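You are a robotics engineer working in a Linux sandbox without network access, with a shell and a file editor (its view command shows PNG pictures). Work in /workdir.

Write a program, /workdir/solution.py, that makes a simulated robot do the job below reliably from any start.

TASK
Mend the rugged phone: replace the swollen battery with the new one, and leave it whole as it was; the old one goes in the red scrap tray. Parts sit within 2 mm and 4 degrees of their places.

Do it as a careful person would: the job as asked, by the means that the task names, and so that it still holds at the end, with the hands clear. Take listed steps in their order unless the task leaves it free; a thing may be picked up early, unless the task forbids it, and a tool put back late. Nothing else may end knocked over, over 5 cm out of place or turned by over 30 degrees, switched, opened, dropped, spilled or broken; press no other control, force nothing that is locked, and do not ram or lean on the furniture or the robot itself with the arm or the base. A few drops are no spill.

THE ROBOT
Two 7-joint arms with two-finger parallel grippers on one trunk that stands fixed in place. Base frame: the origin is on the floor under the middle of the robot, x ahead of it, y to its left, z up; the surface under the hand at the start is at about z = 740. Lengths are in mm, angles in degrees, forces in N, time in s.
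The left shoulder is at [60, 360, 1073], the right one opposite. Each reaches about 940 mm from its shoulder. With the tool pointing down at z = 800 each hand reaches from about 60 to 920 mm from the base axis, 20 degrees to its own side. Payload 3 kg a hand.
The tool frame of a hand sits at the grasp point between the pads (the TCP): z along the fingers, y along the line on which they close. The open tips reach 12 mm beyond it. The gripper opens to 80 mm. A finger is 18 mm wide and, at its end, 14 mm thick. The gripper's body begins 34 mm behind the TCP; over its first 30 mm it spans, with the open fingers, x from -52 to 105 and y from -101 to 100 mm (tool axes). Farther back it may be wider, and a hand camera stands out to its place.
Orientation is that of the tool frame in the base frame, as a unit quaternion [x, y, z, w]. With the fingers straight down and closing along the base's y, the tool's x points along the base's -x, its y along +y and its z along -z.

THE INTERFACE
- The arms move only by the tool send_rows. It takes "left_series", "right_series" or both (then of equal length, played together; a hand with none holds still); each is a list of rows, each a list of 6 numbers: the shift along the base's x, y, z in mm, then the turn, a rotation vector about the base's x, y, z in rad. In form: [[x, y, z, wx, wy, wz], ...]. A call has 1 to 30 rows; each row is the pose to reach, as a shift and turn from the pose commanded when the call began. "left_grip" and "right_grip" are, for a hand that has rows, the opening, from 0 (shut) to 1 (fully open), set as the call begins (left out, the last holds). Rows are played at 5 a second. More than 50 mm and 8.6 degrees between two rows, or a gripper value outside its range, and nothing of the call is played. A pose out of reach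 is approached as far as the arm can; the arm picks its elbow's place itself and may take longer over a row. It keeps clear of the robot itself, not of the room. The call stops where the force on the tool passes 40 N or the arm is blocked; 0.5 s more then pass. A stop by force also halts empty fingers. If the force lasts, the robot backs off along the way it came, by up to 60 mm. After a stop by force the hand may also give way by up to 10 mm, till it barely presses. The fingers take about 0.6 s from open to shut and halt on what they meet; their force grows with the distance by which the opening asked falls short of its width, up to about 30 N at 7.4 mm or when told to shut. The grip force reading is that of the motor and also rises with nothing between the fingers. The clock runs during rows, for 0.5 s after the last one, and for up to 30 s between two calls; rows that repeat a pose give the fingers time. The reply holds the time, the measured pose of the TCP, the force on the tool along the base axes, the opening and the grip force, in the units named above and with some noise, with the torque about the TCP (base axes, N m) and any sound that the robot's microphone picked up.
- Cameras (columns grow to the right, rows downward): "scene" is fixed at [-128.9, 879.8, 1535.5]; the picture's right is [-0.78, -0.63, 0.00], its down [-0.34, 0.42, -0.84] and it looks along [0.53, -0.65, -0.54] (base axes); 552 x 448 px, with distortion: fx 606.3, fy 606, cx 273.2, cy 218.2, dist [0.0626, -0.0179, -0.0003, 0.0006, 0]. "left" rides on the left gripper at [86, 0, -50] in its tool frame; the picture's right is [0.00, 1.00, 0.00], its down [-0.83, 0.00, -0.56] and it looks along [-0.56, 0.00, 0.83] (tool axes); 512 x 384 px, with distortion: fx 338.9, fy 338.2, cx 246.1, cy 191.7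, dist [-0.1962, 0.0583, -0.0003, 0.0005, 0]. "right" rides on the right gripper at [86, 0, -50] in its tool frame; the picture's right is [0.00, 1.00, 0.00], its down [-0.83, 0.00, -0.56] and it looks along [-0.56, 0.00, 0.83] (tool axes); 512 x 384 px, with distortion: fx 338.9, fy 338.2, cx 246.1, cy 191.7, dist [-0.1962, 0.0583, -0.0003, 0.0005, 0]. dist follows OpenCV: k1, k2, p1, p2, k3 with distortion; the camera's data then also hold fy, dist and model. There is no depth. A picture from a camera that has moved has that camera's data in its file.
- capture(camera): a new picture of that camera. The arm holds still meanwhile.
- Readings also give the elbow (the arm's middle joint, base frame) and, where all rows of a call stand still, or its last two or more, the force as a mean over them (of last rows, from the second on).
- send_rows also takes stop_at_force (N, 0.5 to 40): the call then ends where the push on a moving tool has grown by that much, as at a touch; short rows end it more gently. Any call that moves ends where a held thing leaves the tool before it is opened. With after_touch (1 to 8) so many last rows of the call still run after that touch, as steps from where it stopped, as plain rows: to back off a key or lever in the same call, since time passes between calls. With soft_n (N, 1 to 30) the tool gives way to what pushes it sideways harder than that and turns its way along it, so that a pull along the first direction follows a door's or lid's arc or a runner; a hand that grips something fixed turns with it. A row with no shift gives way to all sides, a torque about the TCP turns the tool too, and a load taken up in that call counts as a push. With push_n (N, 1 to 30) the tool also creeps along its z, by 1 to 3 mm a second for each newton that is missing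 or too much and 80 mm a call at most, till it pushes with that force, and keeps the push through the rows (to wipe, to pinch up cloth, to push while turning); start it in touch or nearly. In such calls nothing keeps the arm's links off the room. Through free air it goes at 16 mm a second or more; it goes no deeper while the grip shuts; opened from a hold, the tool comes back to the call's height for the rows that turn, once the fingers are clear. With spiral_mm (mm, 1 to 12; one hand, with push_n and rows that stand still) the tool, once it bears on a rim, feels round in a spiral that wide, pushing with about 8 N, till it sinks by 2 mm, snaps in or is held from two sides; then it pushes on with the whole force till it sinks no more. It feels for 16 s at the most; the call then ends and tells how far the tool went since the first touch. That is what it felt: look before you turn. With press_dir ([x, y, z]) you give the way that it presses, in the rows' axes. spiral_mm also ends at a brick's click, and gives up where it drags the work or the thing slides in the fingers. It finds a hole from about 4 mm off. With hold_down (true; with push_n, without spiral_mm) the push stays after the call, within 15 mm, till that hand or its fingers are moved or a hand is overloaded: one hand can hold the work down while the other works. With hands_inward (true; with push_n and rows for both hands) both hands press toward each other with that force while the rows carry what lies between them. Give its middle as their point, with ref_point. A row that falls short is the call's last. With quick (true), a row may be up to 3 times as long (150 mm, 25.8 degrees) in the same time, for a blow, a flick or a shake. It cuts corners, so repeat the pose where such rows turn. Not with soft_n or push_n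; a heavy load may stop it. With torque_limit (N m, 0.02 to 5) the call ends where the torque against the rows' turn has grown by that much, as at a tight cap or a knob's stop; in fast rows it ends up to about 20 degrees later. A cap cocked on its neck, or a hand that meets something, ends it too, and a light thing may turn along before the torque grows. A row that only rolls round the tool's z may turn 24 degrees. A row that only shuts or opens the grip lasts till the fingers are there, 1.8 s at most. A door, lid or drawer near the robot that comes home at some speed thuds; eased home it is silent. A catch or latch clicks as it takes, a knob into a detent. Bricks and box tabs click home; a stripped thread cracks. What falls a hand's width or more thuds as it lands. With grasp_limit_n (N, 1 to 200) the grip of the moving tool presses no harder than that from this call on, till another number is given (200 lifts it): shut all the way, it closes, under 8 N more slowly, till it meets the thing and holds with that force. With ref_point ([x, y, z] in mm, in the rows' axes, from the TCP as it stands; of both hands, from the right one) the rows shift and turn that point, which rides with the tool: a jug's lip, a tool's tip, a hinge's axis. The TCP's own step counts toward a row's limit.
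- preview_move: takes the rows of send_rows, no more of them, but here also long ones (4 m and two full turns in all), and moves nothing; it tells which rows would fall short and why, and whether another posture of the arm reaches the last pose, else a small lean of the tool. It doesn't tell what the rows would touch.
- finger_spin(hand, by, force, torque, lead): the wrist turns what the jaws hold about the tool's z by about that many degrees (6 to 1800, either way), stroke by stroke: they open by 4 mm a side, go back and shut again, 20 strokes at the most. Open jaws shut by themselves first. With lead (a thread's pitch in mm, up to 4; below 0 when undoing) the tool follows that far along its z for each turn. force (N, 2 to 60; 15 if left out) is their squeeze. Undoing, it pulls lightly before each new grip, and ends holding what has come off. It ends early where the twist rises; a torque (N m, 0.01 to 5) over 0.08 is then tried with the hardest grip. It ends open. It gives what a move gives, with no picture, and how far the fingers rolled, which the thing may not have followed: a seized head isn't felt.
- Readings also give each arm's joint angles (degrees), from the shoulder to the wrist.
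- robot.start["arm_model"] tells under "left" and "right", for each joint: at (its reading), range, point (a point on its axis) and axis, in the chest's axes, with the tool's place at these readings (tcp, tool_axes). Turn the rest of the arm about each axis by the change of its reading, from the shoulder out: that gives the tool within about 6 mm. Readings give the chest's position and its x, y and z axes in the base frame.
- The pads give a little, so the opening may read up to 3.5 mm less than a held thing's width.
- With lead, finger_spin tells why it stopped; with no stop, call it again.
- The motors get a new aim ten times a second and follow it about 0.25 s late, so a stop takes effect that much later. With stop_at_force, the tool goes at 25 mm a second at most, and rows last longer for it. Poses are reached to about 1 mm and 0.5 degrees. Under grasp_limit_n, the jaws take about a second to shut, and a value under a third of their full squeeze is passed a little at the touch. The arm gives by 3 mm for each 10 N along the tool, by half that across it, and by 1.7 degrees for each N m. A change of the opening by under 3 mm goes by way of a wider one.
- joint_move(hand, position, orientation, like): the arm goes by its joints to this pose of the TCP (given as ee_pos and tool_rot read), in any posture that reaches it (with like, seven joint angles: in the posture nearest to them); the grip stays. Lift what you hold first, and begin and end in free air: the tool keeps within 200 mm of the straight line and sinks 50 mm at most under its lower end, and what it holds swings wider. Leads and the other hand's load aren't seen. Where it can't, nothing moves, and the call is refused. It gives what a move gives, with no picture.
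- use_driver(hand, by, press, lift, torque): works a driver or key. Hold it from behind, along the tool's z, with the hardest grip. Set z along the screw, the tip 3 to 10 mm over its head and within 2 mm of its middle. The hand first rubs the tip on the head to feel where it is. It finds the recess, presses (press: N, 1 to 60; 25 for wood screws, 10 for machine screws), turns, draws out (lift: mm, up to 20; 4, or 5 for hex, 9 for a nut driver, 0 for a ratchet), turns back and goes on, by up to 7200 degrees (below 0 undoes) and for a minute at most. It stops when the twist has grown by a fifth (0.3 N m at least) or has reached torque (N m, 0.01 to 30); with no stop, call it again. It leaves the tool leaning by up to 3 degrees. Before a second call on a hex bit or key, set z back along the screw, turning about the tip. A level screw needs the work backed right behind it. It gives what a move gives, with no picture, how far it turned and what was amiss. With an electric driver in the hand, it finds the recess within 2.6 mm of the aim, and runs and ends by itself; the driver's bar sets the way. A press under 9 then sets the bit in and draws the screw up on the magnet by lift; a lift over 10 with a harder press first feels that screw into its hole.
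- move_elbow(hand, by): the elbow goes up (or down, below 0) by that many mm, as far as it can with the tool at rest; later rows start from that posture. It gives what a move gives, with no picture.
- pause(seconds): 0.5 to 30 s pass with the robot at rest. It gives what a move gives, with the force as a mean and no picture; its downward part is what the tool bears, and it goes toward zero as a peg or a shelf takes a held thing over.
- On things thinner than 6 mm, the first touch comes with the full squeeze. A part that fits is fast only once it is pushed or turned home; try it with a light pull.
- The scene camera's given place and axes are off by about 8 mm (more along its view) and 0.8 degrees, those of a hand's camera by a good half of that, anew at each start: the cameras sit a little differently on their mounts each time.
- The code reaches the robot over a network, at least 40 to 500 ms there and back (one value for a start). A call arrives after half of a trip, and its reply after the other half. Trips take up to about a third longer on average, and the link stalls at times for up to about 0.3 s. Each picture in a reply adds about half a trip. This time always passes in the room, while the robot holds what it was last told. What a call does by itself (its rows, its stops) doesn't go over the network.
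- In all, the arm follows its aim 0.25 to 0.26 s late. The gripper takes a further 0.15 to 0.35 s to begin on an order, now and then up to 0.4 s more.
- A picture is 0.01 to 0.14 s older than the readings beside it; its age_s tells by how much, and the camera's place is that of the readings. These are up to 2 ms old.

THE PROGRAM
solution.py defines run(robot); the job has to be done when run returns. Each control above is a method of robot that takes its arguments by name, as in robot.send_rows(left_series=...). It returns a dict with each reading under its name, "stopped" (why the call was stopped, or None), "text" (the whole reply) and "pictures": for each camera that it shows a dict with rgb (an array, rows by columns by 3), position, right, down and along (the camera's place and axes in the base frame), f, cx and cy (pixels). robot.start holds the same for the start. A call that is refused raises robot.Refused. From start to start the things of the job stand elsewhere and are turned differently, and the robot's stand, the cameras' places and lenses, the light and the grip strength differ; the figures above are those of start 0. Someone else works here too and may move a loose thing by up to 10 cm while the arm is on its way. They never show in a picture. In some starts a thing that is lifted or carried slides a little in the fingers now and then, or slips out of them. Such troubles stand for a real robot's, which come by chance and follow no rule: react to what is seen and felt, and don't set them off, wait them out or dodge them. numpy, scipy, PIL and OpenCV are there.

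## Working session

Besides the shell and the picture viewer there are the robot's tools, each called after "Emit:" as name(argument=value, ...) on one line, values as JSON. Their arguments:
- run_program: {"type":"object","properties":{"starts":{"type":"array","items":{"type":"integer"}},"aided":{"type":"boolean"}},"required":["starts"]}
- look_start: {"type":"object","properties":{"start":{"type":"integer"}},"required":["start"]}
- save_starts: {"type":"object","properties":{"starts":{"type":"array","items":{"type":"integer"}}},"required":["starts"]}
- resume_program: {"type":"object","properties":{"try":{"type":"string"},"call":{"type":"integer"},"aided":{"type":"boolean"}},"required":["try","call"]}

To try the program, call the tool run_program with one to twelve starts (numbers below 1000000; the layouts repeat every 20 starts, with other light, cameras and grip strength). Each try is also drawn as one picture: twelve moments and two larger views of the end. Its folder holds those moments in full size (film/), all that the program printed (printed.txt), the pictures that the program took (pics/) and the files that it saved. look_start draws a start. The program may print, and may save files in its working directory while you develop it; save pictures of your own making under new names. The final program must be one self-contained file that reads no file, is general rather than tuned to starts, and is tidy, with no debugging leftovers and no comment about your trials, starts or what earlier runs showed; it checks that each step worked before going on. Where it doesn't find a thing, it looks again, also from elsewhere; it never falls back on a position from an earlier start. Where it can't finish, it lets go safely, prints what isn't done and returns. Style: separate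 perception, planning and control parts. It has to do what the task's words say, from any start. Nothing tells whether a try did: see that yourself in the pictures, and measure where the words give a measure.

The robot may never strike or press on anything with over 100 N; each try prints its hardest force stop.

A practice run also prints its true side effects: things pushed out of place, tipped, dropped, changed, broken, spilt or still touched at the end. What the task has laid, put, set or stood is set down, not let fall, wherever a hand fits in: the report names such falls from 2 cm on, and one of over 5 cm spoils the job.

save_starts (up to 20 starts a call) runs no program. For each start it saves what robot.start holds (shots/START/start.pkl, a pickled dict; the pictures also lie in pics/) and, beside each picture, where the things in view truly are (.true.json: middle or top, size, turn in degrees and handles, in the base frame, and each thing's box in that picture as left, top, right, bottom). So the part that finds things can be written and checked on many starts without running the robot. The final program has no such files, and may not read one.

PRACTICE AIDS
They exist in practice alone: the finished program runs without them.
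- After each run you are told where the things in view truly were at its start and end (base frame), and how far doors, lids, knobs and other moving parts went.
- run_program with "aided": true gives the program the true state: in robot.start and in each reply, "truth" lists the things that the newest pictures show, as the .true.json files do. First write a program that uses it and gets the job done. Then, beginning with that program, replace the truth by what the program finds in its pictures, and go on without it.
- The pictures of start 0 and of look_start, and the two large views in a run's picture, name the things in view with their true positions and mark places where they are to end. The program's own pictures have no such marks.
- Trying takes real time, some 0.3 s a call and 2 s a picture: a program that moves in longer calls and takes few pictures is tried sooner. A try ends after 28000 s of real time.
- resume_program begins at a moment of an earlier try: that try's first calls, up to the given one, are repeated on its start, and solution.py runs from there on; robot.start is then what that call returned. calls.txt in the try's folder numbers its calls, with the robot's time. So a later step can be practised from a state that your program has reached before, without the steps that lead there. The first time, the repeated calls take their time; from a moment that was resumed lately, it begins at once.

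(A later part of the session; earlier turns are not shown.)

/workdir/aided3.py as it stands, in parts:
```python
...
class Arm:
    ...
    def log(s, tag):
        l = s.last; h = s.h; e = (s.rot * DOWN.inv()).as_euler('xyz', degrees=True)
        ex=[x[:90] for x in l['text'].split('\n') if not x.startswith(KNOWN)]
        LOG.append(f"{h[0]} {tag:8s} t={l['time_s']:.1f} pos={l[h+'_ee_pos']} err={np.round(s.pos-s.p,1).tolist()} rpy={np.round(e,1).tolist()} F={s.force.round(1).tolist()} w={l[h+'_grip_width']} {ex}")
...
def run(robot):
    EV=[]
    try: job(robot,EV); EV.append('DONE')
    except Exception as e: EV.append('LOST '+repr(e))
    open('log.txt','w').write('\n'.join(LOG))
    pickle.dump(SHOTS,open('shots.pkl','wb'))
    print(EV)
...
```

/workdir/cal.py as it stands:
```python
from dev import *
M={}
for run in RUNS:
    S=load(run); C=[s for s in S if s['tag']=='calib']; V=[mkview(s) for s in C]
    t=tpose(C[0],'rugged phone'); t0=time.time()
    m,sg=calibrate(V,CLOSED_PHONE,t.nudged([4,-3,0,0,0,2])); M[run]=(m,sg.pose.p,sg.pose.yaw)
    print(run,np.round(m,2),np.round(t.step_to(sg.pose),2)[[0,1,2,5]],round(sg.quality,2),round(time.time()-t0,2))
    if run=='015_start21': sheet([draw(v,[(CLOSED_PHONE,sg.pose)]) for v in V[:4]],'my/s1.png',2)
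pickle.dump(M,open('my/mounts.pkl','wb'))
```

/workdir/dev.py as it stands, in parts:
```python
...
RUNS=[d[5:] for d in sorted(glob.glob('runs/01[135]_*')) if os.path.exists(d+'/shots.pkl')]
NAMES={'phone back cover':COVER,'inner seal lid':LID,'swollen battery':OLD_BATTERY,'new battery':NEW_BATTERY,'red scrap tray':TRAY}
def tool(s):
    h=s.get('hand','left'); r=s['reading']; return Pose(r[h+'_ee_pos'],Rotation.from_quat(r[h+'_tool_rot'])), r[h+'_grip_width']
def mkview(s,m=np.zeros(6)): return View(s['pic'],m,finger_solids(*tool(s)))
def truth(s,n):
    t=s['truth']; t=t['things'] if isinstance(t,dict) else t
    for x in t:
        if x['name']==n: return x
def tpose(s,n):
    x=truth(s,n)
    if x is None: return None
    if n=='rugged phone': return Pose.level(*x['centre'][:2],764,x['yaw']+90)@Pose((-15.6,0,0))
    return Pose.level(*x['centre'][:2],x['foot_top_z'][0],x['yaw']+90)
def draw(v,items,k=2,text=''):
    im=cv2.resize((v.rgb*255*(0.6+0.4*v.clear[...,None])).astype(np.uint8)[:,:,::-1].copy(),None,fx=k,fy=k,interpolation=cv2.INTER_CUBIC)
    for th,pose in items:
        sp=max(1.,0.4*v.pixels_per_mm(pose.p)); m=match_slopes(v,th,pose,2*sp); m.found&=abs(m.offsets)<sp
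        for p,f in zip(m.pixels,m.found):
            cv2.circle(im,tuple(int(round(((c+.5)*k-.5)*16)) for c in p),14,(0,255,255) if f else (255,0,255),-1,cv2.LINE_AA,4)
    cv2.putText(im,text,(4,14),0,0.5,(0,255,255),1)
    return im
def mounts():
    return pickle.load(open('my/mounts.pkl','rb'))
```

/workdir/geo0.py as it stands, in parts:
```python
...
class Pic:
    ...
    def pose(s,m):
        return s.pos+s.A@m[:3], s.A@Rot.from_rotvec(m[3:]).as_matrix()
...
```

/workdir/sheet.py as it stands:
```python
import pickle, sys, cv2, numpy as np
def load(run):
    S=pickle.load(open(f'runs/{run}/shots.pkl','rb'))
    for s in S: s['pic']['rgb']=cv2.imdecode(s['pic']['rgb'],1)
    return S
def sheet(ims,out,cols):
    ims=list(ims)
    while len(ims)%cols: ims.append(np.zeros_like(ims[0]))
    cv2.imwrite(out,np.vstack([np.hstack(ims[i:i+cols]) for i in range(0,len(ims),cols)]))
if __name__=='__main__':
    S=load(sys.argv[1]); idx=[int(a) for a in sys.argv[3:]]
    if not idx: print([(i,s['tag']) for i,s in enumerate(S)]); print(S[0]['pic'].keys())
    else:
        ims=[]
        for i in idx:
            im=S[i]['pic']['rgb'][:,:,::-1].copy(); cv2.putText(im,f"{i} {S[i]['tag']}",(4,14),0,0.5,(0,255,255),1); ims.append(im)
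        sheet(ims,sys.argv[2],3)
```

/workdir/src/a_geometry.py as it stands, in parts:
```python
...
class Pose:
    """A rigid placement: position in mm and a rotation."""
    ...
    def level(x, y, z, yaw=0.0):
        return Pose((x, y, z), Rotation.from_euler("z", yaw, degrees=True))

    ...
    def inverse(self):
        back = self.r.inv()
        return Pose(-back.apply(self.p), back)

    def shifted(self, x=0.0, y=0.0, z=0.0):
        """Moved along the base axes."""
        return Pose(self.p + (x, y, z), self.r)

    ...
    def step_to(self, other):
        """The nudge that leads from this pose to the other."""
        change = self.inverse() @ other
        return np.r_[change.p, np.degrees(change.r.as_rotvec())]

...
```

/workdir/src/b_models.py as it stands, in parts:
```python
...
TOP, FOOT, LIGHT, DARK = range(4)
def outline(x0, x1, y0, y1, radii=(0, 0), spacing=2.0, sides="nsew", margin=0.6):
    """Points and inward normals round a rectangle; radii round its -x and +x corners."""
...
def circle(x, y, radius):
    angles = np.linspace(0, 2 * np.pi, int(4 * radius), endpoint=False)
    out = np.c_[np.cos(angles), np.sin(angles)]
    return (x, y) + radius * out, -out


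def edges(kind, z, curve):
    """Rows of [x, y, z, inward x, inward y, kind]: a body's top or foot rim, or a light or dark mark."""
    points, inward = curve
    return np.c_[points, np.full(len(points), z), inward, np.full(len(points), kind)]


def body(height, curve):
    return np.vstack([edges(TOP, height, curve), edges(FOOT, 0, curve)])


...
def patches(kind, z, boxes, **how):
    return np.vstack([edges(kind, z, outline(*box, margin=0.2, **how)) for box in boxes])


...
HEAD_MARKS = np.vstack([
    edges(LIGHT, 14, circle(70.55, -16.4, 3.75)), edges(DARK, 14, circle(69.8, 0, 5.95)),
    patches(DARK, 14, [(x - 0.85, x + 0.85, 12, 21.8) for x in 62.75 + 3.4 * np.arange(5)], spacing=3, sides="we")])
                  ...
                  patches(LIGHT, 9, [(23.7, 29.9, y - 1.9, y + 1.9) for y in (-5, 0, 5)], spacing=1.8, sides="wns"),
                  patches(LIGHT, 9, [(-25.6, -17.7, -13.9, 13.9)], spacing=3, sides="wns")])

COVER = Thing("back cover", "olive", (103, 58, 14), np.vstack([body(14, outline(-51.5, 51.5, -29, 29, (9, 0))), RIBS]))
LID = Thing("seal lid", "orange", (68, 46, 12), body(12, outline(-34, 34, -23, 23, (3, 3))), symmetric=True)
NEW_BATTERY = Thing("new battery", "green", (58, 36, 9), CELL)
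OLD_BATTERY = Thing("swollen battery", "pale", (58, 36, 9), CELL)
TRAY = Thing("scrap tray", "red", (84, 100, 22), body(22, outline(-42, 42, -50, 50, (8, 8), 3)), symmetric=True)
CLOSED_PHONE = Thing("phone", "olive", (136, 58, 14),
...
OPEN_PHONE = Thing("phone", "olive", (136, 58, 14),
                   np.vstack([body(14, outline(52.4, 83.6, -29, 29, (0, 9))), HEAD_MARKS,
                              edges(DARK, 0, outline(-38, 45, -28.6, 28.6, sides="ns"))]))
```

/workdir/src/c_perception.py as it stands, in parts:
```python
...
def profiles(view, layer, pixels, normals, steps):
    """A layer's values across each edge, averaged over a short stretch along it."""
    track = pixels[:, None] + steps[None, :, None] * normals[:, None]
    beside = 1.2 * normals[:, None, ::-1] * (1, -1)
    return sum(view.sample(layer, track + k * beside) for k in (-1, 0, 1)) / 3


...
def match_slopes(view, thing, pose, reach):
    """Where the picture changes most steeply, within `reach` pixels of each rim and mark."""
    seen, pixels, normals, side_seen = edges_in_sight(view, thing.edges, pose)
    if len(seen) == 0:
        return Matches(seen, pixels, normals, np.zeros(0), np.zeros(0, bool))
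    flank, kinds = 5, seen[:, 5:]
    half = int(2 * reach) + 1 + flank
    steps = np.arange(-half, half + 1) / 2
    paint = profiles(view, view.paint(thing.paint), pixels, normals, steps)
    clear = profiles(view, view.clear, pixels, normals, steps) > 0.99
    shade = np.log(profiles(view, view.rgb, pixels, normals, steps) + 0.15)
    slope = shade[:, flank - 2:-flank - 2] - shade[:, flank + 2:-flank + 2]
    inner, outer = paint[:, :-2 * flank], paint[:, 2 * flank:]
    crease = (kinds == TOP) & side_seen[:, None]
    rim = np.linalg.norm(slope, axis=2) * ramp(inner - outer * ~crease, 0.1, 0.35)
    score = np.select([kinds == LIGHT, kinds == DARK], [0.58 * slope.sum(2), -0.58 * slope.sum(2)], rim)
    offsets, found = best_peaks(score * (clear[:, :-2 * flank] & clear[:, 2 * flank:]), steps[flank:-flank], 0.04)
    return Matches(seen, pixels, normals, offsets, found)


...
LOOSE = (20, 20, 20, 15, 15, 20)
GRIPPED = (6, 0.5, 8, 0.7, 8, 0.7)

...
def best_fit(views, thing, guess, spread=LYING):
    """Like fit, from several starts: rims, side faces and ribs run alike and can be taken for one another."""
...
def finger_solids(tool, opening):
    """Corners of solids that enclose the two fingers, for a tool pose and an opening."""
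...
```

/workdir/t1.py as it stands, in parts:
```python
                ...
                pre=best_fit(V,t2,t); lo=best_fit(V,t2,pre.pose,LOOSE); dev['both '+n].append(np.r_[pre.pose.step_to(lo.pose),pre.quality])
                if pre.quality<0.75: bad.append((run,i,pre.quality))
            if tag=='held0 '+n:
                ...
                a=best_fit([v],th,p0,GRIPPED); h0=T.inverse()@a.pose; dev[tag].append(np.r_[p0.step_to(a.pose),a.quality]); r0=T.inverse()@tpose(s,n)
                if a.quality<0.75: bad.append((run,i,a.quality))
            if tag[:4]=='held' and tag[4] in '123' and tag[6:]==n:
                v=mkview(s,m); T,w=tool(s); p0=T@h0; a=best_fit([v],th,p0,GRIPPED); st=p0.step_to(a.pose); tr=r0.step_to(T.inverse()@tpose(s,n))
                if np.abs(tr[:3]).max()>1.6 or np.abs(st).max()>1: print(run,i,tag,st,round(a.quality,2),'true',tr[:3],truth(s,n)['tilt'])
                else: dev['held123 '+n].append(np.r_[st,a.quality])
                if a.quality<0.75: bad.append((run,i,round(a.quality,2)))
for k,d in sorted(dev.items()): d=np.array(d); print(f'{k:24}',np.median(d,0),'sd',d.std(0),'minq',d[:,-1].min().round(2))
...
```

View /workdir/my/s1.png

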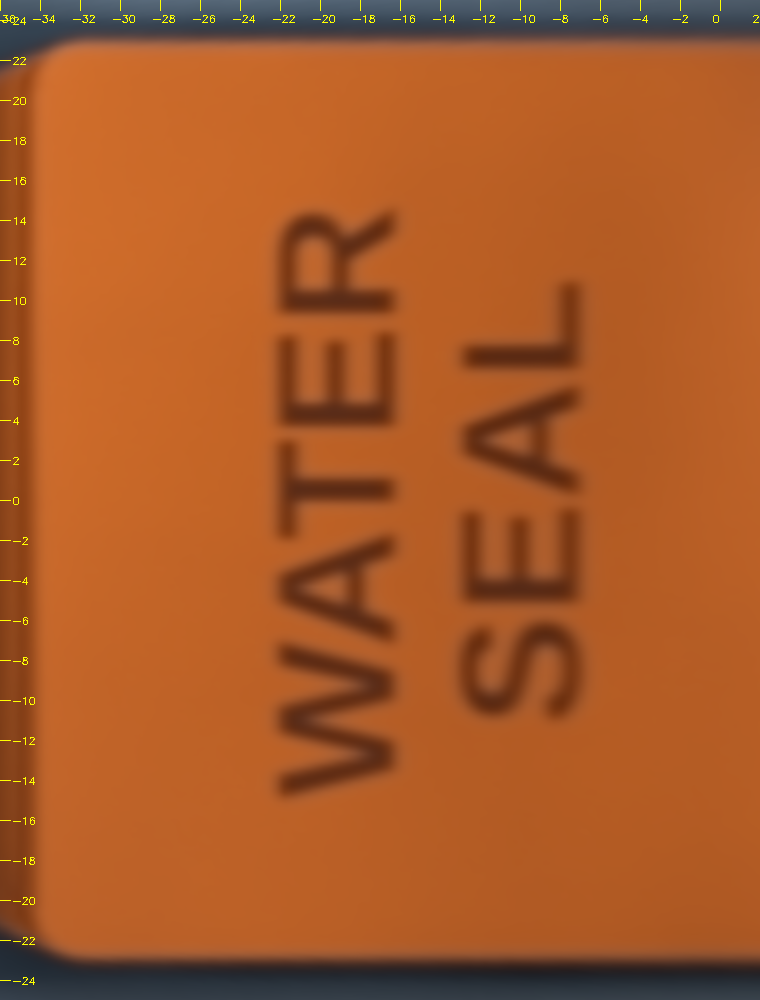

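```bash
cd /workdir; python - <<'E'
s=open('src/b_models.py').read()
s=s.replace('''CELL = ''','''LETTERS = np.vstack([
    patches(DARK, 12, [(-18.9, -16.7, 9.4, 10.5), (-21, -16.7, 0, 1.05), (-13, -8.6, 6.6, 7.75)],
            spacing=1, sides="ns"),
    patches(DARK, 12, [(-22.35, -21.35, -1.8, -0.2), (-22.35, -21.35, 5.2, 8), (-17.4, -16.45, 5.2, 8),
                       (-13.1, -12.15, -3.6, -0.8), (-8.25, -7.25, -3.6, -0.8), (-8.25, -7.25, 8.1, 10.6)],
            spacing=1.2, sides="we")])
CELL = ''')
s=s.replace('''body(12, outline(-34, 34, -23, 23, (3, 3))), symmetric=True)''','''
            np.vstack([body(11.7, outline(-34, 34, -23.05, 23.05, (3, 3))), LETTERS, LETTERS * (-1, -1, 1, -1, -1, 1)]),
            symmetric=True)''').replace('(68, 46, 12), \n','(68, 46, 12),\n')
s=s.replace('''[(-25.6, -17.7, -13.9, 13.9)], spacing=3, sides="wns")''','''[(-25.6, -17.7, -13.9, 13.9)], spacing=2)''')
open('src/b_models.py','w').write(s)
s=open('src/c_perception.py').read()
s=s.replace("GRIPPED = (6, 0.5, 8, 0.7, 8, 0.7)","GRIPPED = (6, 2, 8, 0.7, 8, 1.5)")
open('src/c_perception.py','w').write(s)
s=open('dev.py').read()
s=s.replace("finger_solids(*tool(s)))","[] if s['tag'].startswith('held') else finger_solids(*tool(s)))")
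open('dev.py','w').write(s)
s=open('t1.py').read()
s=s.replace("np.abs(st).max()>1:","np.abs(st).max()>1.3:").replace("bad.append((run,i,a.quality))","bad.append((run[9:],i,int(100*a.quality)))").replace("bad.append((run,i,pre.quality))","bad.append((run[9:],i,int(100*pre.quality)))").replace("bad.append((run,i,round(a.quality,2)))","bad.append((run[9:],i,int(100*a.quality)))").replace("<0.75","<0.65")
s=s.replace("print(run,i,tag,st,round(a.quality,2),'true',tr[:3],truth(s,n)['tilt'])","print(run[9:],i,tag[:12],st[[0,2,4]],round(a.quality,2),'true',tr[[0,2]])")
open('t1.py','w').write(s)
E
python t1.py | tail -60
```

```text
14 32 held1 new ba [ 1.88 -1.46 -0.54] 0.85 true [ 0.4 -0.6]
21 18 held2 inner  [-0.57 -1.96 -0.06] 0.94 true [-0.4 -2.2]
23 32 held1 new ba [ 1.41 -0.94 -0.52] 0.86 true [ 0.4 -0.2]
3 17 held1 inner  [-0.05 -2.02  0.2 ] 0.94 true [-0.1 -1.5]
3 18 held2 inner  [ 0.4  -2.47  0.33] 0.96 true [-0.1 -1.9]
3 25 held1 swolle [-3.34  0.31 -2.16] 0.74 true [-0.2  0.1]
3 26 held2 swolle [-3.38  0.51 -2.2 ] 0.84 true [ 0.4 -0.1]
3 32 held1 new ba [ 1.3  -0.84 -0.46] 0.85 true [0.4 0. ]
3 41 held1 inner  [ 0.05 -3.35  0.07] 0.96 true [-0.  -3.2]
3 42 held1 inner  [ 0.17 -3.34 -0.33] 1.0 true [-0.2 -2.7]
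3 43 held2 inner  [ 0.11 -3.44 -0.81] 0.96 true [ 0.4 -3.2]
3 44 held3 inner  [ 0.25 -3.19 -0.67] 0.99 true [ 0.3 -3.2]
30 32 held1 new ba [ 1.99 -1.13 -0.43] 0.93 true [-0.6 -0.2]
35 33 held2 new ba [-0.31 -4.94  0.64] 0.82 true [-0.1 -5.6]
35 34 held3 new ba [-0.13 -5.06  0.61] 0.84 true [-0.  -5.2]
35 51 held2 phone  [ 0.11 -3.88 -0.3 ] 0.91 true [ 0.5 -4.5]
35 52 held3 phone  [ 0.24 -3.83 -0.32] 0.9 true [-0.1 -3.8]
36 25 held1 swolle [-2.61  0.65 -2.12] 0.75 true [-0.8 -0.3]
36 26 held2 swolle [-2.81  0.65 -2.29] 0.86 true [-0.7  0. ]
4 25 held1 swolle [-2.73  0.45 -2.06] 0.6 true [ 0.03 -0.4 ]
4 26 held2 swolle [-2.82  0.55 -1.96] 0.73 true [0.3 0.4]
9 25 held1 swolle [-2.42  0.75 -2.32] 0.76 true [-0.4  0.3]
9 26 held2 swolle [-1.48  0.11 -2.25] 0.92 true [ 0.1 -0.1]
both inner seal lid      [-0.18  0.01  0.29  0.11 -0.24  0.01  0.94] sd [0.23 0.07 0.3  0.19 0.16 0.07 0.06] minq 0.75
both new battery         [-0.07  0.    0.17  0.01 -0.31 -0.01  0.94] sd [0.31 0.06 0.36 0.3  0.25 0.09 0.02] minq 0.89
both phone back cover    [-0.18  0.    0.23  0.01 -0.01  0.02  0.9 ] sd [0.2  0.04 0.25 0.13 0.16 0.03 0.05] minq 0.77
both swollen battery     [-0.58 -0.03  0.75  0.05  0.07  0.04  0.81] sd [0.24 0.05 0.31 0.18 0.16 0.05 0.05] minq 0.67
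held0 inner seal lid     [-0.11  0.35  0.39  0.11 -0.13  0.38  0.94] sd [0.28 0.53 0.47 0.13 0.24 0.48 0.05] minq 0.83
held0 new battery        [-0.02  0.29  0.32  0.05 -0.11  0.14  0.86] sd [0.46 0.61 0.19 0.07 0.35 0.47 0.05] minq 0.74
held0 phone back cover   [-0.14  0.21  0.53 -0.04 -0.49  0.27  0.87] sd [0.2  0.62 0.16 0.12 0.15 0.51 0.05] minq 0.75
held0 swollen battery    [0.42 0.42 0.33 0.01 0.14 0.24 0.77] sd [1.33 0.56 0.39 0.07 1.06 0.6  0.06] minq 0.7
held123 inner seal lid   [-0.01 -0.   -0.11  0.07 -0.06  0.06  0.92] sd [0.34 0.22 0.24 0.1  0.22 0.09 0.05] minq 0.74
held123 new battery      [ 0.31  0.06 -0.22  0.01 -0.12  0.09  0.84] sd [0.51 0.16 0.37 0.05 0.28 0.13 0.05] minq 0.66
held123 phone back cover [ 0.09  0.08  0.02  0.08 -0.1   0.12  0.89] sd [0.28 0.26 0.25 0.12 0.14 0.2  0.04] minq 0.78
held123 swollen battery  [-0.1   0.01 -0.2   0.03 -0.11  0.01  0.79] sd [0.32 0.34 0.26 0.05 0.12 0.05 0.05] minq 0.71
[('4', 25, 59)]
```

```bash
cd /workdir; cat > t2.py <<'E'
from dev import *
import collections
M=mounts(); ims=[]
np.set_printoptions(suppress=True,linewidth=170,precision=2)
for run,i0 in (('015_start14',31),('015_start30',31)):
  S=load(run); m,pp,py=M[run]; dz=pp[2]-764; s=S[i0]; n=s['tag'][6:]; th=NAMES[n]
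  pre=best_fit([mkview(S[i0-2],m),mkview(S[i0-1],m)],th,tpose(S[i0-1],n).shifted(z=dz))
  g=tool(s)[0].inverse()@pre.pose; g0=Pose((g.p[0],0,g.p[2]),Rotation.from_euler('y',180,degrees=True))
  for i in (i0,i0+1,i0+2,i0+3):
    v=mkview(S[i],m); p0=tool(S[i])[0]@g0; a=best_fit([v],th,p0,GRIPPED); b=best_fit([v],th,p0,(6,2,0,0,0,2)); print(run,i,p0.step_to(a.pose),round(a.quality,2),p0.step_to(b.pose)[[0,1,5]],round(b.quality,2))
    mm=match_slopes(v,th,b.pose,4); R=collections.defaultdict(list)
    for e,o,f in zip(mm.edges,mm.offsets,mm.found):
        if f: R['TFLD'[int(e[5])]+(f'x{e[0]:.0f}' if abs(e[3])>.9 else f'y{abs(e[1]):.0f}')].append(o)
    print('    ',{k:round(float(np.median(x)),1) for k,x in R.items()})
    if i<i0+2: ims.append(draw(v,[(th,b.pose)],4,run)[850:,600:1500])
sheet(ims,'my/s1.png',2)
E
python t2.py
```

```text
015_start14 31 [-0.17  0.27  0.37 -0.13 -0.15  0.14] 0.81 [0.23 0.29 0.13] 0.82
     {'Tx-29': 1.5, 'Tx22': 0.4, 'Ty18': 0.2, 'Fx-29': 0.5, 'Lx24': -0.9, 'Ly7': 0.0, 'Ly3': -0.2, 'Ly2': 0.0, 'Lx-26': 0.1, 'Lx-18': 0.2, 'Ly14': 0.2}
015_start14 32 [ 1.71  0.23 -1.08 -0.01 -0.71  0.15] 0.85 [0.03 0.21 0.15] 0.72
     {'Tx-29': 1.7, 'Tx22': -0.0, 'Ty18': -1.0, 'Fx-29': -1.1, 'Lx24': -0.4, 'Ly7': -0.1, 'Ly3': -0.1, 'Ly2': -0.0, 'Lx-26': 0.2, 'Lx-18': 0.1, 'Ly14': -0.1}
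015_start14 33 [ 0.55  0.63 -0.03  0.04  0.05  0.19] 0.84 [0.53 0.63 0.18] 0.84
     {'Tx-29': 1.5, 'Tx22': -0.2, 'Ty18': -0.1, 'Fx-29': -1.1, 'Lx24': -0.5, 'Ly7': -0.1, 'Ly3': -0.2, 'Ly2': -0.0, 'Lx-26': 0.1, 'Lx-18': 0.2, 'Ly14': 0.0}
015_start14 34 [ 0.43  0.18  0.14  0.05 -0.01  0.24] 0.84 [0.6  0.18 0.21] 0.84
     {'Tx-29': 1.7, 'Tx22': 0.0, 'Ty18': -0.0, 'Fx-29': -0.1, 'Lx24': -0.6, 'Ly7': -0.0, 'Ly3': -0.1, 'Ly2': -0.0, 'Lx-26': 0.3, 'Lx-18': 0.2, 'Ly14': 0.1}
015_start30 31 [-1.19  0.89  0.42 -0.08 -0.14 -0.71] 0.82 [-0.83  0.96 -0.74] 0.85
     {'Tx-29': 1.3, 'Tx22': 0.6, 'Ty18': 0.1, 'Fx-29': 0.4, 'Lx24': -0.9, 'Ly7': 0.2, 'Ly3': -0.3, 'Ly2': -0.0, 'Lx-26': -0.1, 'Lx-18': 0.5, 'Ly14': 0.4}
015_start30 32 [ 0.82  0.67 -0.71 -0.02 -0.57 -0.58] 0.93 [-0.22  0.64 -0.78] 0.86
     {'Tx-29': 2.6, 'Tx22': -0.0, 'Ty18': -0.4, 'Fx-29': -0.6, 'Lx24': -0.3, 'Ly7': 0.1, 'Ly3': -0.4, 'Ly2': -0.1, 'Lx-26': 0.8, 'Lx-18': -0.4, 'Ly14': 0.2}
015_start30 33 [-0.16  0.99 -0.24 -0.07 -0.48 -0.46] 0.82 [-0.64  1.03 -0.52] 0.86
     {'Tx-29': 1.8, 'Tx22': 0.4, 'Ty18': -0.1, 'Fx-29': -0.9, 'Lx24': -0.5, 'Ly7': 0.1, 'Ly3': -0.4, 'Ly2': -0.0, 'Lx-26': 0.2, 'Lx-18': 0.1, 'Ly14': 0.2}
015_start30 34 [-0.88  0.72  0.35 -0.09 -0.07 -0.64] 0.77 [-0.52  0.79 -0.68] 0.82
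     {'Tx-29': 1.6, 'Tx22': 0.4, 'Ty18': 0.2, 'Fx-29': -0.3, 'Lx24': -0.6, 'Ly7': 0.2, 'Ly3': -0.3, 'Ly2': -0.0, 'Lx-26': 0.1, 'Lx-18': 0.2, 'Ly14': 0.2}
```

View /workdir/my/s1.png

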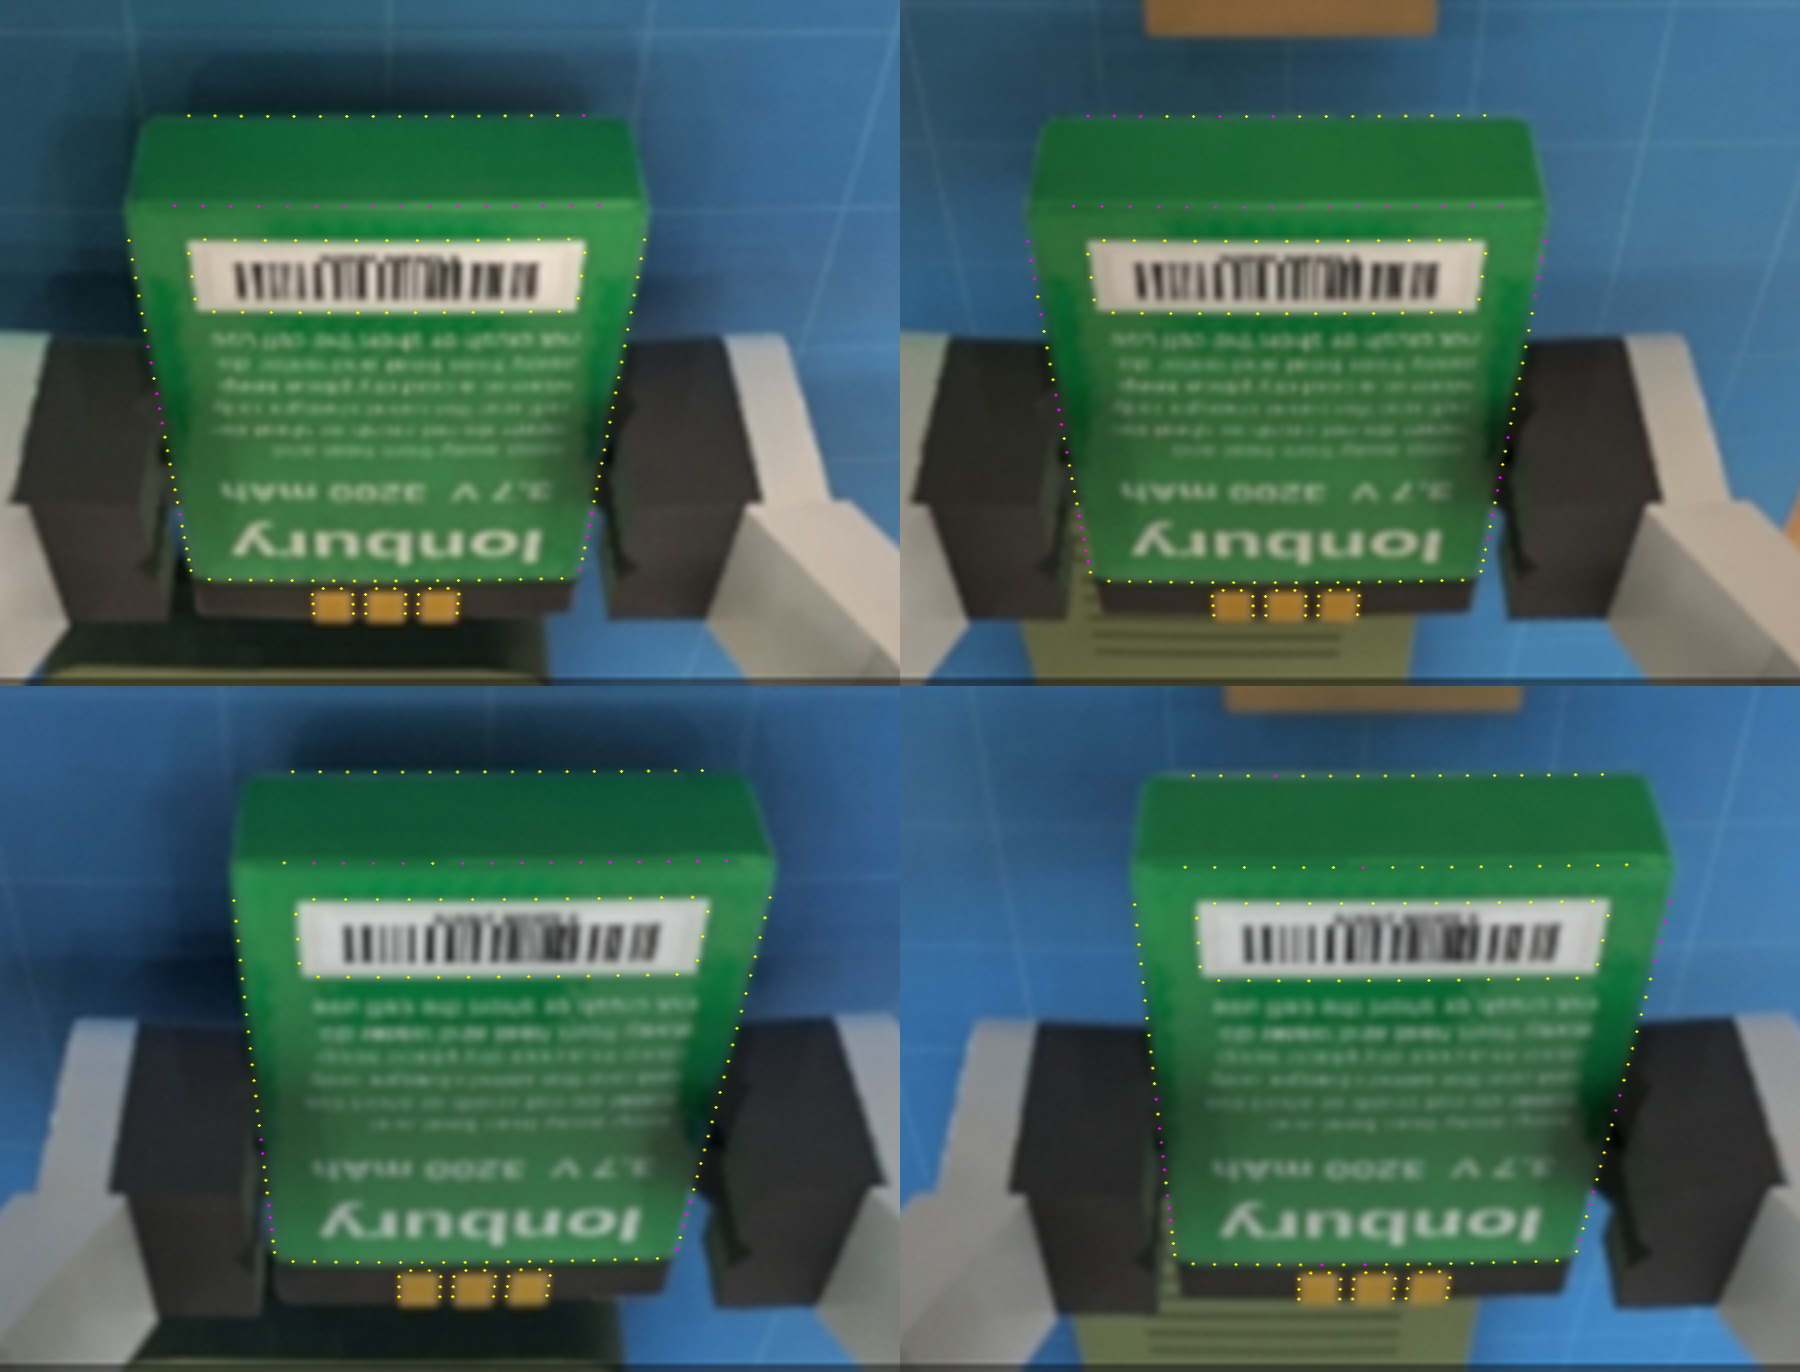

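```bash
cd /workdir; python - <<'E'
s=open('src/c_perception.py').read()
s=s.replace("""    shade = np.log(profiles(view, view.rgb, pixels, normals, steps) + 0.15)
""","""    shade = profiles(view, view.rgb, pixels, normals, steps)
    shade /= shade.mean((1, 2), keepdims=True) + 0.15
""")
open('src/c_perception.py','w').write(s)
s=open('dev.py').read()
s=s.replace('''def tool(s):
    h=s.get('hand','left'); r=s['reading']; return Pose(r[h+'_ee_pos'],Rotation.from_quat(r[h+'_tool_rot'])), r[h+'_grip_width']''','''_j=__import__('json').load(open('/workdir/start0/pics/000_left.json'))
NOM=Pose([446.9,257.9,1068.3],Rotation.from_quat([0,1,0,0])).inverse()@Pose(_j['position'],Rotation.from_matrix(np.array([_j['right'],_j['down'],_j['along']]).T))
def tool(s):
    h=s.get('hand','left'); r=s['reading']; p=s['pic']
    return Pose(p['position'],Rotation.from_matrix(np.array([p['right'],p['down'],p['along']]).T))@NOM.inverse(), r[h+'_grip_width']
def rtool(s):
    h=s.get('hand','left'); r=s['reading']; return Pose(r[h+'_ee_pos'],Rotation.from_quat(r[h+'_tool_rot']))''')
open('dev.py','w').write(s)
E
cat > t3.py <<'E'
from dev import *
np.set_printoptions(suppress=True,linewidth=170,precision=2)
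print(NOM.p,NOM.r.as_matrix())
for run in RUNS[8::2]:
    S=load(run); d=np.array([rtool(s).step_to(tool(s)[0]) for s in S]); print(run,np.median(d,0),d.std(0),np.abs(d).max(0)[:3], np.mean([s['pic']['age_s'] for s in S]).round(2))
E
python t3.py; python cal.py | tail -12; python resid.py 1 2>/dev/null | tail -32 | cut -c1-330;  python t1.py | tail -22
```

```text
[ 85.6   0.2 -49.9] [[-0.   -0.83 -0.56]
 [ 1.   -0.   -0.  ]
 [-0.   -0.56  0.83]]
015_start14 [ 0.54  0.3   0.24  0.07 -0.11 -0.05] [0.23 0.19 0.19 0.05 0.05 0.04] [0.85 0.57 0.85] 0.03
015_start23 [ 0.43 -0.49  0.22  0.01 -0.06 -0.08] [0.21 0.18 0.18 0.04 0.05 0.04] [0.69 0.96 0.62] 0.03
015_start27 [ 0.22 -0.37  0.08  0.02 -0.1  -0.07] [0.18 0.2  0.19 0.05 0.03 0.04] [0.79 0.92 0.68] 0.04
015_start30 [-0.51  0.26 -0.14  0.06 -0.12  0.05] [0.26 0.24 0.22 0.05 0.05 0.04] [0.95 0.86 0.92] 0.04
015_start36 [-0.42  0.66 -0.04  0.08 -0.08 -0.09] [0.26 0.19 0.18 0.05 0.03 0.03] [1.1  1.   0.71] 0.03
015_start4 [ 0.71 -0.57  0.13  0.03 -0.15 -0.03] [0.2  0.17 0.19 0.05 0.05 0.04] [1.12 0.95 0.63] 0.04
015_start14 [ -0.82  -3.79 -11.36  -0.27   0.37  -0.05] [-0.38  0.71 -0.94  0.13] 0.94 0.55
015_start21 [ 4.89 -0.71  0.65 -0.23  0.6  -0.47] [-0.95 -0.53 -1.25  0.48] 0.95 0.59
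015_start23 [-2.75  0.89  1.9  -0.45  1.06 -0.29] [-0.45 -0.39 -0.75  0.8 ] 0.95 0.74
015_start26 [ 4.99  0.62 -1.22  0.04 -0.04  0.24] [-1.5   0.78  0.   -0.44] 0.96 0.6
015_start27 [ 1.96 -1.56 -4.24 -0.25  0.09  0.37] [-0.17 -0.21 -0.94 -0.55] 0.97 0.63
015_start3 [-5.74 -2.5  -9.51 -0.34 -0.1  -0.11] [-1.22  0.06 -1.49  0.19] 0.94 0.55
015_start30 [-5.98 -1.65 -8.96  0.1  -0.66  0.47] [ 0.75  0.94 -0.19 -0.52] 0.97 0.55
015_start35 [-1.    3.3  -4.41  0.04  0.29  0.15] [-1.59  0.28 -0.19  0.62] 0.97 0.56
015_start36 [ 1.43  0.04 -1.08 -0.38  0.63 -0.28] [ 0.54  0.76 -0.42  0.26] 0.96 0.5
015_start38 [-0.96 -0.06 -9.27 -0.54  0.09  0.42] [-1.4  -0.52 -0.82 -0.05] 0.92 0.55
015_start4 [-0.22  1.44 12.18  0.44  0.46 -0.39] [-0.68 -0.29 -1.15  0.43] 0.95 0.65
015_start9 [-2.05  6.41 -2.97 -0.19  0.1   0.24] [-1.2   0.38 -0.44 -0.  ] 0.94 0.71
lid seat                 [ 0.01 -0.04  0.    0.    0.    0.05  1.  ] sd [0.11 0.07 0.   0.   0.   0.03 0.01] minq 0.98
look inner seal lid      [-0.25  0.17  0.42 -0.06  0.01  0.22  0.1  -0.22  0.    1.  ] sd [0.72 0.58 0.48 0.15 0.05 0.27 0.23 0.2  0.02 0.06] minq 0.74
above inner seal lid     [-0.34  0.15  0.42  0.04  0.01  0.07  0.09 -0.32 -0.    0.98] sd [0.79 0.64 0.48 0.42 0.03 0.2  0.16 0.39 0.04 0.03] minq 0.89
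bat seat                 [ 0.    0.12  0.    0.    0.   -0.    0.88] sd [1.76 0.25 0.   0.   0.   0.07 0.14] minq 0.42
tray                     [-0.31 -0.04  0.19  0.14  0.03 -0.57  0.17  0.5   0.05  0.7 ] sd [0.79 0.56 0.53 0.56 0.24 0.65 0.23 0.97 0.11 0.08] minq 0.57
look swollen battery     [-0.12  0.49  0.16 -0.29 -0.02  0.48 -0.19  0.06 -0.02  0.88] sd [0.85 0.47 0.58 1.51 0.05 0.38 0.32 0.31 0.04 0.11] minq 0.51
above swollen battery    [ 0.03  0.55  0.12 -0.21 -0.01  0.27  0.04 -0.06  0.    0.79] sd [0.64 0.55 0.55 0.41 0.04 0.2  0.14 0.97 0.1  0.02] minq 0.72
look new battery         [-0.02  0.4   0.19  0.53 -0.   -0.74  0.   -0.47 -0.    0.99] sd [0.79 0.62 0.44 0.17 0.04 0.24 0.22 0.2  0.06 0.01] minq 0.97
above new battery        [-0.02  0.06  0.19 -0.05  0.01  0.08  0.12 -0.39  0.02  0.94] sd [0.77 0.57 0.45 0.17 0.02 0.16 0.18 0.17 0.03 0.04] minq 0.89

 closed D: r(60,0)- +0.18(1.0) r(80,0)+ +0.03(1.0) x=-0.9+ +0.05(1.0) x=-11.9+ -0.09(1.0) x=-14.3- -0.06(1.0) x=-17.5+ -0.04(1.0) x=-19.9- -0.10(1.0) x=-23.0+ -0.02(1.0) x=-25.4- -0.12(1.0) x=-28.5+ -0.04(1.0) x=-3.3- -0.04(1.0) x=-30.9- +0.03(1.0) x=-34.0+ +0.02(1.0) x=-36.5- +0.00(1.0) x=-6.4+ -0.03(1.0) x=-8.8- -0.08(1.0) x=2
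 closed F: r(-40,-32)- -0.03(0.9) r(-40,32)- +0.14(1.0) r(-60,-16)- +0.00(1.0) r(-60,16)- +0.02(0.9) x=-51.5- +0.06(1.0) y=-29.0- -0.02(0.9) y=29.0+ +0.05(1.0) 
 closed L: r(60,-16)- -0.09(1.0) r(80,-16)+ -0.16(1.0) r(80,-16)- -0.18(1.0) x=74.3+ -0.14(1.0) 
 closed T: r(-40,-32)- -0.16(1.0) r(-40,32)- -0.00(1.0) r(-60,-16)- -0.11(1.0) r(-60,16)- -0.06(1.0) r(80,-16)+ +0.02(1.0) r(80,-32)+ -0.13(1.0) r(80,16)+ +0.23(1.0) r(80,32)+ +0.13(1.0) x=-51.5- +0.05(1.0) x=83.6+ +0.12(0.9) y=-29.0- +0.00(1.0) y=29.0+ -0.02(1.0) 
 inner seal lid D: x=-12.2+ +0.10(1.0) x=-13.1- +0.04(1.0) x=-16.4+ +0.14(1.0) x=-17.4- -0.01(1.0) x=-21.4+ +0.11(1.0) x=-22.4- -0.08(1.0) x=-7.2+ +0.19(1.0) x=-8.2- -0.00(1.0) x=12.2- +0.17(1.0) x=13.1+ +0.21(1.0) x=16.4- +0.37(1.0) x=17.4+ +0.06(1.0) x=21.4- +0.26(1.0) x=22.4+ +0.14(1.0) x=7.2- +0.30(1.0) x=8.2+ +0.05(1.0) y=-
 inner seal lid F: x=-34.0- +0.01(0.9) 
 inner seal lid T: x=-34.0- +0.20(1.0) x=34.0+ +0.32(1.0) y=-23.1- +0.05(1.0) y=23.1+ +0.03(1.0) 
 new battery F: x=-29.0- -0.17(1.0) 
 new battery L: x=-17.7+ -0.22(1.0) x=-25.6- -0.01(1.0) x=23.7- -0.18(1.0) y=-1.9- -0.06(1.0) y=-13.9- -0.05(1.0) y=-3.1+ -0.12(1.0) y=-6.9- -0.05(1.0) y=1.9+ -0.11(1.0) y=13.9+ -0.08(1.0) y=3.1- -0.12(1.0) y=6.9+ -0.06(1.0) 
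 new battery T: x=-29.0- +0.15(1.0) x=22.2+ +0.01(1.0) y=-18.0- -0.02(1.0) y=18.0+ -0.01(1.0) 
 open D: r(60,0)- +0.04(1.0) r(80,0)+ +0.14(1.0) x=61.9- +0.14(1.0) x=63.6+ +0.04(1.0) x=65.3- -0.05(1.0) x=67.0+ +0.04(1.0) x=68.7- -0.01(1.0) x=70.4+ -0.02(1.0) x=72.1- -0.00(1.0) x=73.8+ +0.03(1.0) x=75.5- -0.06(1.0) x=75.8+ +0.07(1.0) x=77.2+ +0.33(1.0) y=-28.6- +0.00(1.0) y=28.6+ +0.01(1.0) 
 open F: x=52.4- -0.04(1.0) 
 open L: r(60,-16)- -0.23(1.0) r(80,-16)+ -0.05(1.0) r(80,-16)- -0.20(1.0) x=74.3+ +0.08(1.0) 
 open T: r(80,-16)+ -0.02(1.0) r(80,-32)+ -0.16(1.0) r(80,16)+ +0.17(1.0) r(80,32)+ +0.08(1.0) x=52.4- +0.23(1.0) x=83.6+ +0.08(0.9) y=-29.0- -0.10(1.0) y=29.0+ -0.13(1.0) 
 phone back cover D: x=-0.9+ +0.13(0.9) x=-11.9+ -0.01(1.0) x=-14.3- -0.10(1.0) x=-17.5+ -0.01(1.0) x=-19.9- -0.08(1.0) x=-23.0+ -0.02(1.0) x=-25.4- -0.12(1.0) x=-28.5+ -0.05(1.0) x=-3.3- -0.14(0.9) x=-30.9- +0.04(1.0) x=-34.0+ -0.00(1.0) x=-36.5- +0.02(1.0) x=-6.4+ +0.05(1.0) x=-8.8- -0.15(1.0) x=2.3- -0.21(0.9) x=4.7+ +0.22(0.
 phone back cover F: r(-40,-32)- -0.10(0.5) r(-40,32)- +0.11(0.6) r(-60,-16)- +0.03(0.5) r(-60,16)- +0.12(0.5) x=-51.5- +0.08(0.6) 
 phone back cover T: r(-40,-32)- -0.02(0.9) r(-40,32)- +0.06(0.9) r(-60,-16)- +0.06(0.9) r(-60,16)- +0.13(0.9) x=-51.5- +0.18(0.9) x=51.5+ +0.01(0.5) y=-29.0- -0.01(1.0) y=29.0+ -0.01(1.0) 
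 red scrap tray F: x=-42.0- -0.95(0.2) x=42.0+ -0.65(1.0) 
 red scrap tray T: r(-40,-48)- -0.21(1.0) r(-40,48)- -0.27(1.0) r(40,-48)+ -0.34(1.0) r(40,48)+ -0.20(1.0) x=-42.0- -0.19(1.0) x=42.0+ -0.07(1.0) y=-50.0- -0.14(1.0) y=50.0+ -0.11(1.0) 
 swollen battery F: x=-29.0- -0.02(0.1) 
 swollen battery L: x=-17.7+ -0.03(1.0) x=-25.6- -0.08(1.0) x=23.7- -0.26(1.0) y=-1.9- -0.06(1.0) y=-13.9- -0.04(1.0) y=-3.1+ -0.13(1.0) y=-6.9- -0.04(1.0) y=1.9+ -0.08(1.0) y=13.9+ -0.09(1.0) y=3.1- -0.12(1.0) y=6.9+ -0.05(1.0) 
 swollen battery T: x=-29.0- +0.41(1.0) x=22.2+ +0.01(0.9) y=-18.0- +0.07(1.0) y=18.0+ +0.07(0.9) 
35 34 held3 new ba [-0.16 -4.86  0.69] 0.85 true [-0.14 -4.95]
35 51 held2 phone  [-0.15 -4.29 -0.19] 0.95 true [ 0.29 -4.91]
35 52 held3 phone  [-0.15 -4.27 -0.21] 0.96 true [-0.44 -4.25]
36 25 held1 swolle [-2.83  0.68 -2.15] 0.77 true [-0.93 -0.31]
36 26 held2 swolle [-3.12  0.75 -2.32] 0.88 true [-0.95  0.07]
4 25 held1 swolle [-2.71  0.54 -1.9 ] 0.6 true [ 0.13 -0.36]
4 26 held2 swolle [-2.9   0.6  -1.95] 0.72 true [0.23 0.44]
9 25 held1 swolle [-2.71  0.65 -2.23] 0.79 true [-0.61  0.19]
9 26 held2 swolle [-2.57  0.53 -2.24] 0.94 true [-0.88  0.28]
both inner seal lid      [ 0.07  0.02  0.06  0.1  -0.37 -0.01  0.96] sd [0.27 0.04 0.32 0.12 0.14 0.06 0.04] minq 0.87
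both new battery         [ 0.17 -0.01 -0.1   0.06 -0.36 -0.    0.95] sd [0.25 0.05 0.31 0.31 0.19 0.07 0.03] minq 0.9
both phone back cover    [-0.06 -0.    0.13  0.04 -0.05  0.02  0.9 ] sd [0.22 0.05 0.27 0.13 0.16 0.04 0.04] minq 0.82
both swollen battery     [-0.23 -0.01  0.33 -0.09 -0.12 -0.01  0.84] sd [0.2  0.02 0.24 0.17 0.16 0.05 0.04] minq 0.74
held0 inner seal lid     [ 0.05  0.18  0.24  0.06 -0.25  0.21  0.96] sd [0.26 0.19 0.46 0.14 0.16 0.45 0.04] minq 0.86
held0 new battery        [ 0.14  0.12  0.07  0.06 -0.13  0.04  0.91] sd [0.45 0.21 0.13 0.07 0.38 0.45 0.06] minq 0.73
held0 phone back cover   [-0.1   0.19  0.46 -0.02 -0.44  0.1   0.89] sd [0.2  0.23 0.15 0.12 0.15 0.46 0.05] minq 0.8
held0 swollen battery    [ 2.64  0.15 -0.45 -0.01  1.97  0.12  0.8 ] sd [1.39 0.2  0.38 0.07 1.03 0.54 0.06] minq 0.69
held123 inner seal lid   [-0.1   0.01  0.01  0.06 -0.02  0.04  0.96] sd [0.12 0.02 0.05 0.08 0.15 0.05 0.04] minq 0.83
held123 new battery      [ 0.27  0.04 -0.13  0.03 -0.03  0.1   0.87] sd [0.33 0.05 0.25 0.06 0.28 0.11 0.04] minq 0.74
held123 phone back cover [ 0.01  0.05  0.01  0.07 -0.06  0.09  0.9 ] sd [0.16 0.11 0.1  0.12 0.11 0.17 0.03] minq 0.77
held123 swollen battery  [-0.16 -0.    0.02  0.01 -0.08  0.    0.8 ] sd [0.18 0.01 0.08 0.04 0.11 0.05 0.04] minq 0.75
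[('4', 25, 59)]
```

```bash
cd /workdir; python - <<'E'
s=open('src/b_models.py').read()
i=s.index('CELL = '); j=s.index('COVER = ')
s=s[:i]+'''CELL = np.vstack([edges(TOP, 9, outline(-29.2, 22.2, -18, 18, (2, 0))),
                  patches(LIGHT, 9, [(23.9, 29.9, y - 1.8, y + 1.8) for y in (-5, 0, 5)], spacing=1.8, sides="wns"),
                  patches(LIGHT, 9, [(-25.6, -17.85, -13.85, 13.85)])])

'''+s[j:]
s=s.replace("body(11.7, outline(-34, 34, -23.05, 23.05, (3, 3)))","body(12, outline(-34.1, 34.1, -23, 23, (3, 3)))").replace("circle(70.55, -16.4, 3.75)","circle(70.6, -16.4, 3.6)").replace("body(22, outline(-42, 42, -50, 50, (8, 8), 3))","edges(TOP, 21.5, outline(-42, 42, -50, 50, (8.5, 8.5), 3))")
open('src/b_models.py','w').write(s)
E
python cal.py >/dev/null; python t1.py | tail -13; cat > t4.py <<'E'
from dev import *
M=mounts(); np.set_printoptions(suppress=True,linewidth=170,precision=2)
for run in RUNS:
    if not run.startswith('015') or run.endswith('38'): continue
    S=load(run); m,pp,py=M[run]; ph=Pose.level(*pp,py); out=[]
    for i,s in enumerate(S):
        for n in ('new battery','inner seal lid'):
            if s['tag']=='placed '+n and i>30:
                v=mkview(s,m); b=fit([v],OPEN_PHONE,ph); c=best_fit([v],NAMES[n],b.pose,(5,5,3,3,3,5)); d=best_fit([v],NAMES[n],b.pose)
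                out.append(f'{n[:3]} {b.pose.step_to(c.pose).round(1)} {b.pose.step_to(d.pose)[[0,1,5]].round(1)} {truth(s,n)["foot_top_z"][0]}')
    print(run[9:],*out)
E
python t4.py
```

```text
both inner seal lid      [ 0.07 -0.01 -0.07  0.02 -0.01 -0.01  0.95] sd [0.22 0.03 0.27 0.18 0.13 0.04 0.05] minq 0.8
both new battery         [ 0.01  0.01  0.04  0.05 -0.09 -0.    0.97] sd [0.41 0.03 0.4  0.3  0.33 0.12 0.02] minq 0.91
both phone back cover    [-0.07  0.    0.15  0.05 -0.04  0.03  0.9 ] sd [0.22 0.05 0.27 0.13 0.16 0.04 0.04] minq 0.82
both swollen battery     [-0.28 -0.01  0.34  0.03  0.14  0.01  0.97] sd [0.22 0.02 0.27 0.2  0.14 0.06 0.06] minq 0.79
held0 inner seal lid     [ 0.32  0.18  0.09  0.03 -0.19  0.21  0.89] sd [0.26 0.19 0.46 0.15 0.25 0.44 0.05] minq 0.78
held0 new battery        [ 0.21  0.15  0.13 -0.01  0.03  0.08  0.93] sd [0.42 0.2  0.13 0.06 0.29 0.45 0.07] minq 0.68
held0 phone back cover   [-0.1   0.18  0.47 -0.01 -0.44  0.14  0.89] sd [0.2  0.22 0.15 0.12 0.16 0.46 0.05] minq 0.78
held0 swollen battery    [0.18 0.15 0.19 0.02 0.17 0.14 0.82] sd [0.24 0.19 0.17 0.07 0.17 0.56 0.06] minq 0.67
held123 inner seal lid   [-0.09  0.01  0.01  0.09 -0.13  0.01  0.91] sd [0.16 0.02 0.06 0.08 0.23 0.05 0.04] minq 0.78
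held123 new battery      [ 0.11  0.01 -0.08  0.02 -0.07  0.03  0.92] sd [0.34 0.04 0.25 0.05 0.2  0.11 0.07] minq 0.65
held123 phone back cover [ 0.    0.05  0.01  0.07 -0.07  0.09  0.9 ] sd [0.16 0.11 0.1  0.12 0.11 0.17 0.03] minq 0.77
held123 swollen battery  [ 0.1   0.   -0.09  0.02 -0.05 -0.01  0.78] sd [0.13 0.02 0.09 0.04 0.06 0.04 0.05] minq 0.71
[('4', 34, 64)]
14 new [-0.7  0.3  0.8  0.   0.6  0. ] [-0.1  0.3  0. ] 764.0 inn [-0.1 -0.1  0.4  0.2  0.1  0. ] [ 0.1 -0.1  0.1] 764.0
21 new [-0.9 -0.   0.7  0.2  0.4  1.1] [-0.4 -0.1  1.1] 764.0 inn [ 0.3 -0.1  1.1 -0.   0.1  0.9] [ 0.9 -0.2  0.8] 765.0
23 new [-0.1  0.1  0.8  0.2  0.6 -0. ] [ 0.5  0.  -0.1] 764.0 inn [-0.3 -0.   0.3  0.   0.2 -0. ] [-0.1 -0.  -0. ] 764.0
26 new [ 0.3  0.  -0.5 -0.   0.  -0.6] [-0.1  0.1 -0.6] 764.0 inn [-0.  -0.  -0.   0.   0.2 -0.2] [ 0.  -0.1 -0.2] 764.0
27 new [-1.  -0.6  0.6 -0.1  0.6 -0. ] [-0.5 -0.6 -0. ] 764.0 inn [-0.1 -0.   0.1 -0.1  0.1 -0.4] [-0.   0.  -0.4] 764.0
3 new [-1.  -0.4  0.7  0.2  0.6 -0. ] [-0.4 -0.4 -0.1] 764.0 inn [-0.6  0.   0.5 -0.2  0.  -0.1] [-0.3  0.1 -0.1] 764.0
30 new [-1.   0.1  1.1  0.1  0.6 -0.3] [-0.2  0.2 -0.4] 764.0 inn [-0.6  0.1  0.7 -0.1  0.  -0.7] [-0.2  0.2 -0.6] 764.0
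35 new [ 0.2  0.   0.2 -0.1  0.4 -0.4] [ 0.4  0.  -0.4] 764.0 inn [-0.1 -0.   0.2 -0.   0.3 -0.3] [ 0.1  0.  -0.4] 764.0
36 new [ 0.2 -0.6  0.3  0.   0.4 -0. ] [ 0.5 -0.6 -0.1] 764.0 inn [-0.2 -0.   0.1  0.   0.2  0.1] [-0.1 -0.   0.1] 764.0
4 new [ 0.5 -0.6  0.1  0.2  0.3  0. ] [ 0.6 -0.6 -0. ] 764.0 inn [-0.1 -0.1  0.  -0.1  0.1 -0.5] [-0.1 -0.1 -0.5] 764.0
9 new [-1.  -0.5  0.6  0.5  0.7 -0.1] [-0.6 -0.5 -0.2] 764.0 inn [-0.3  0.4  1.3  0.3  0.1 -0.2] [ 0.4  0.4 -0.3] 765.0
```

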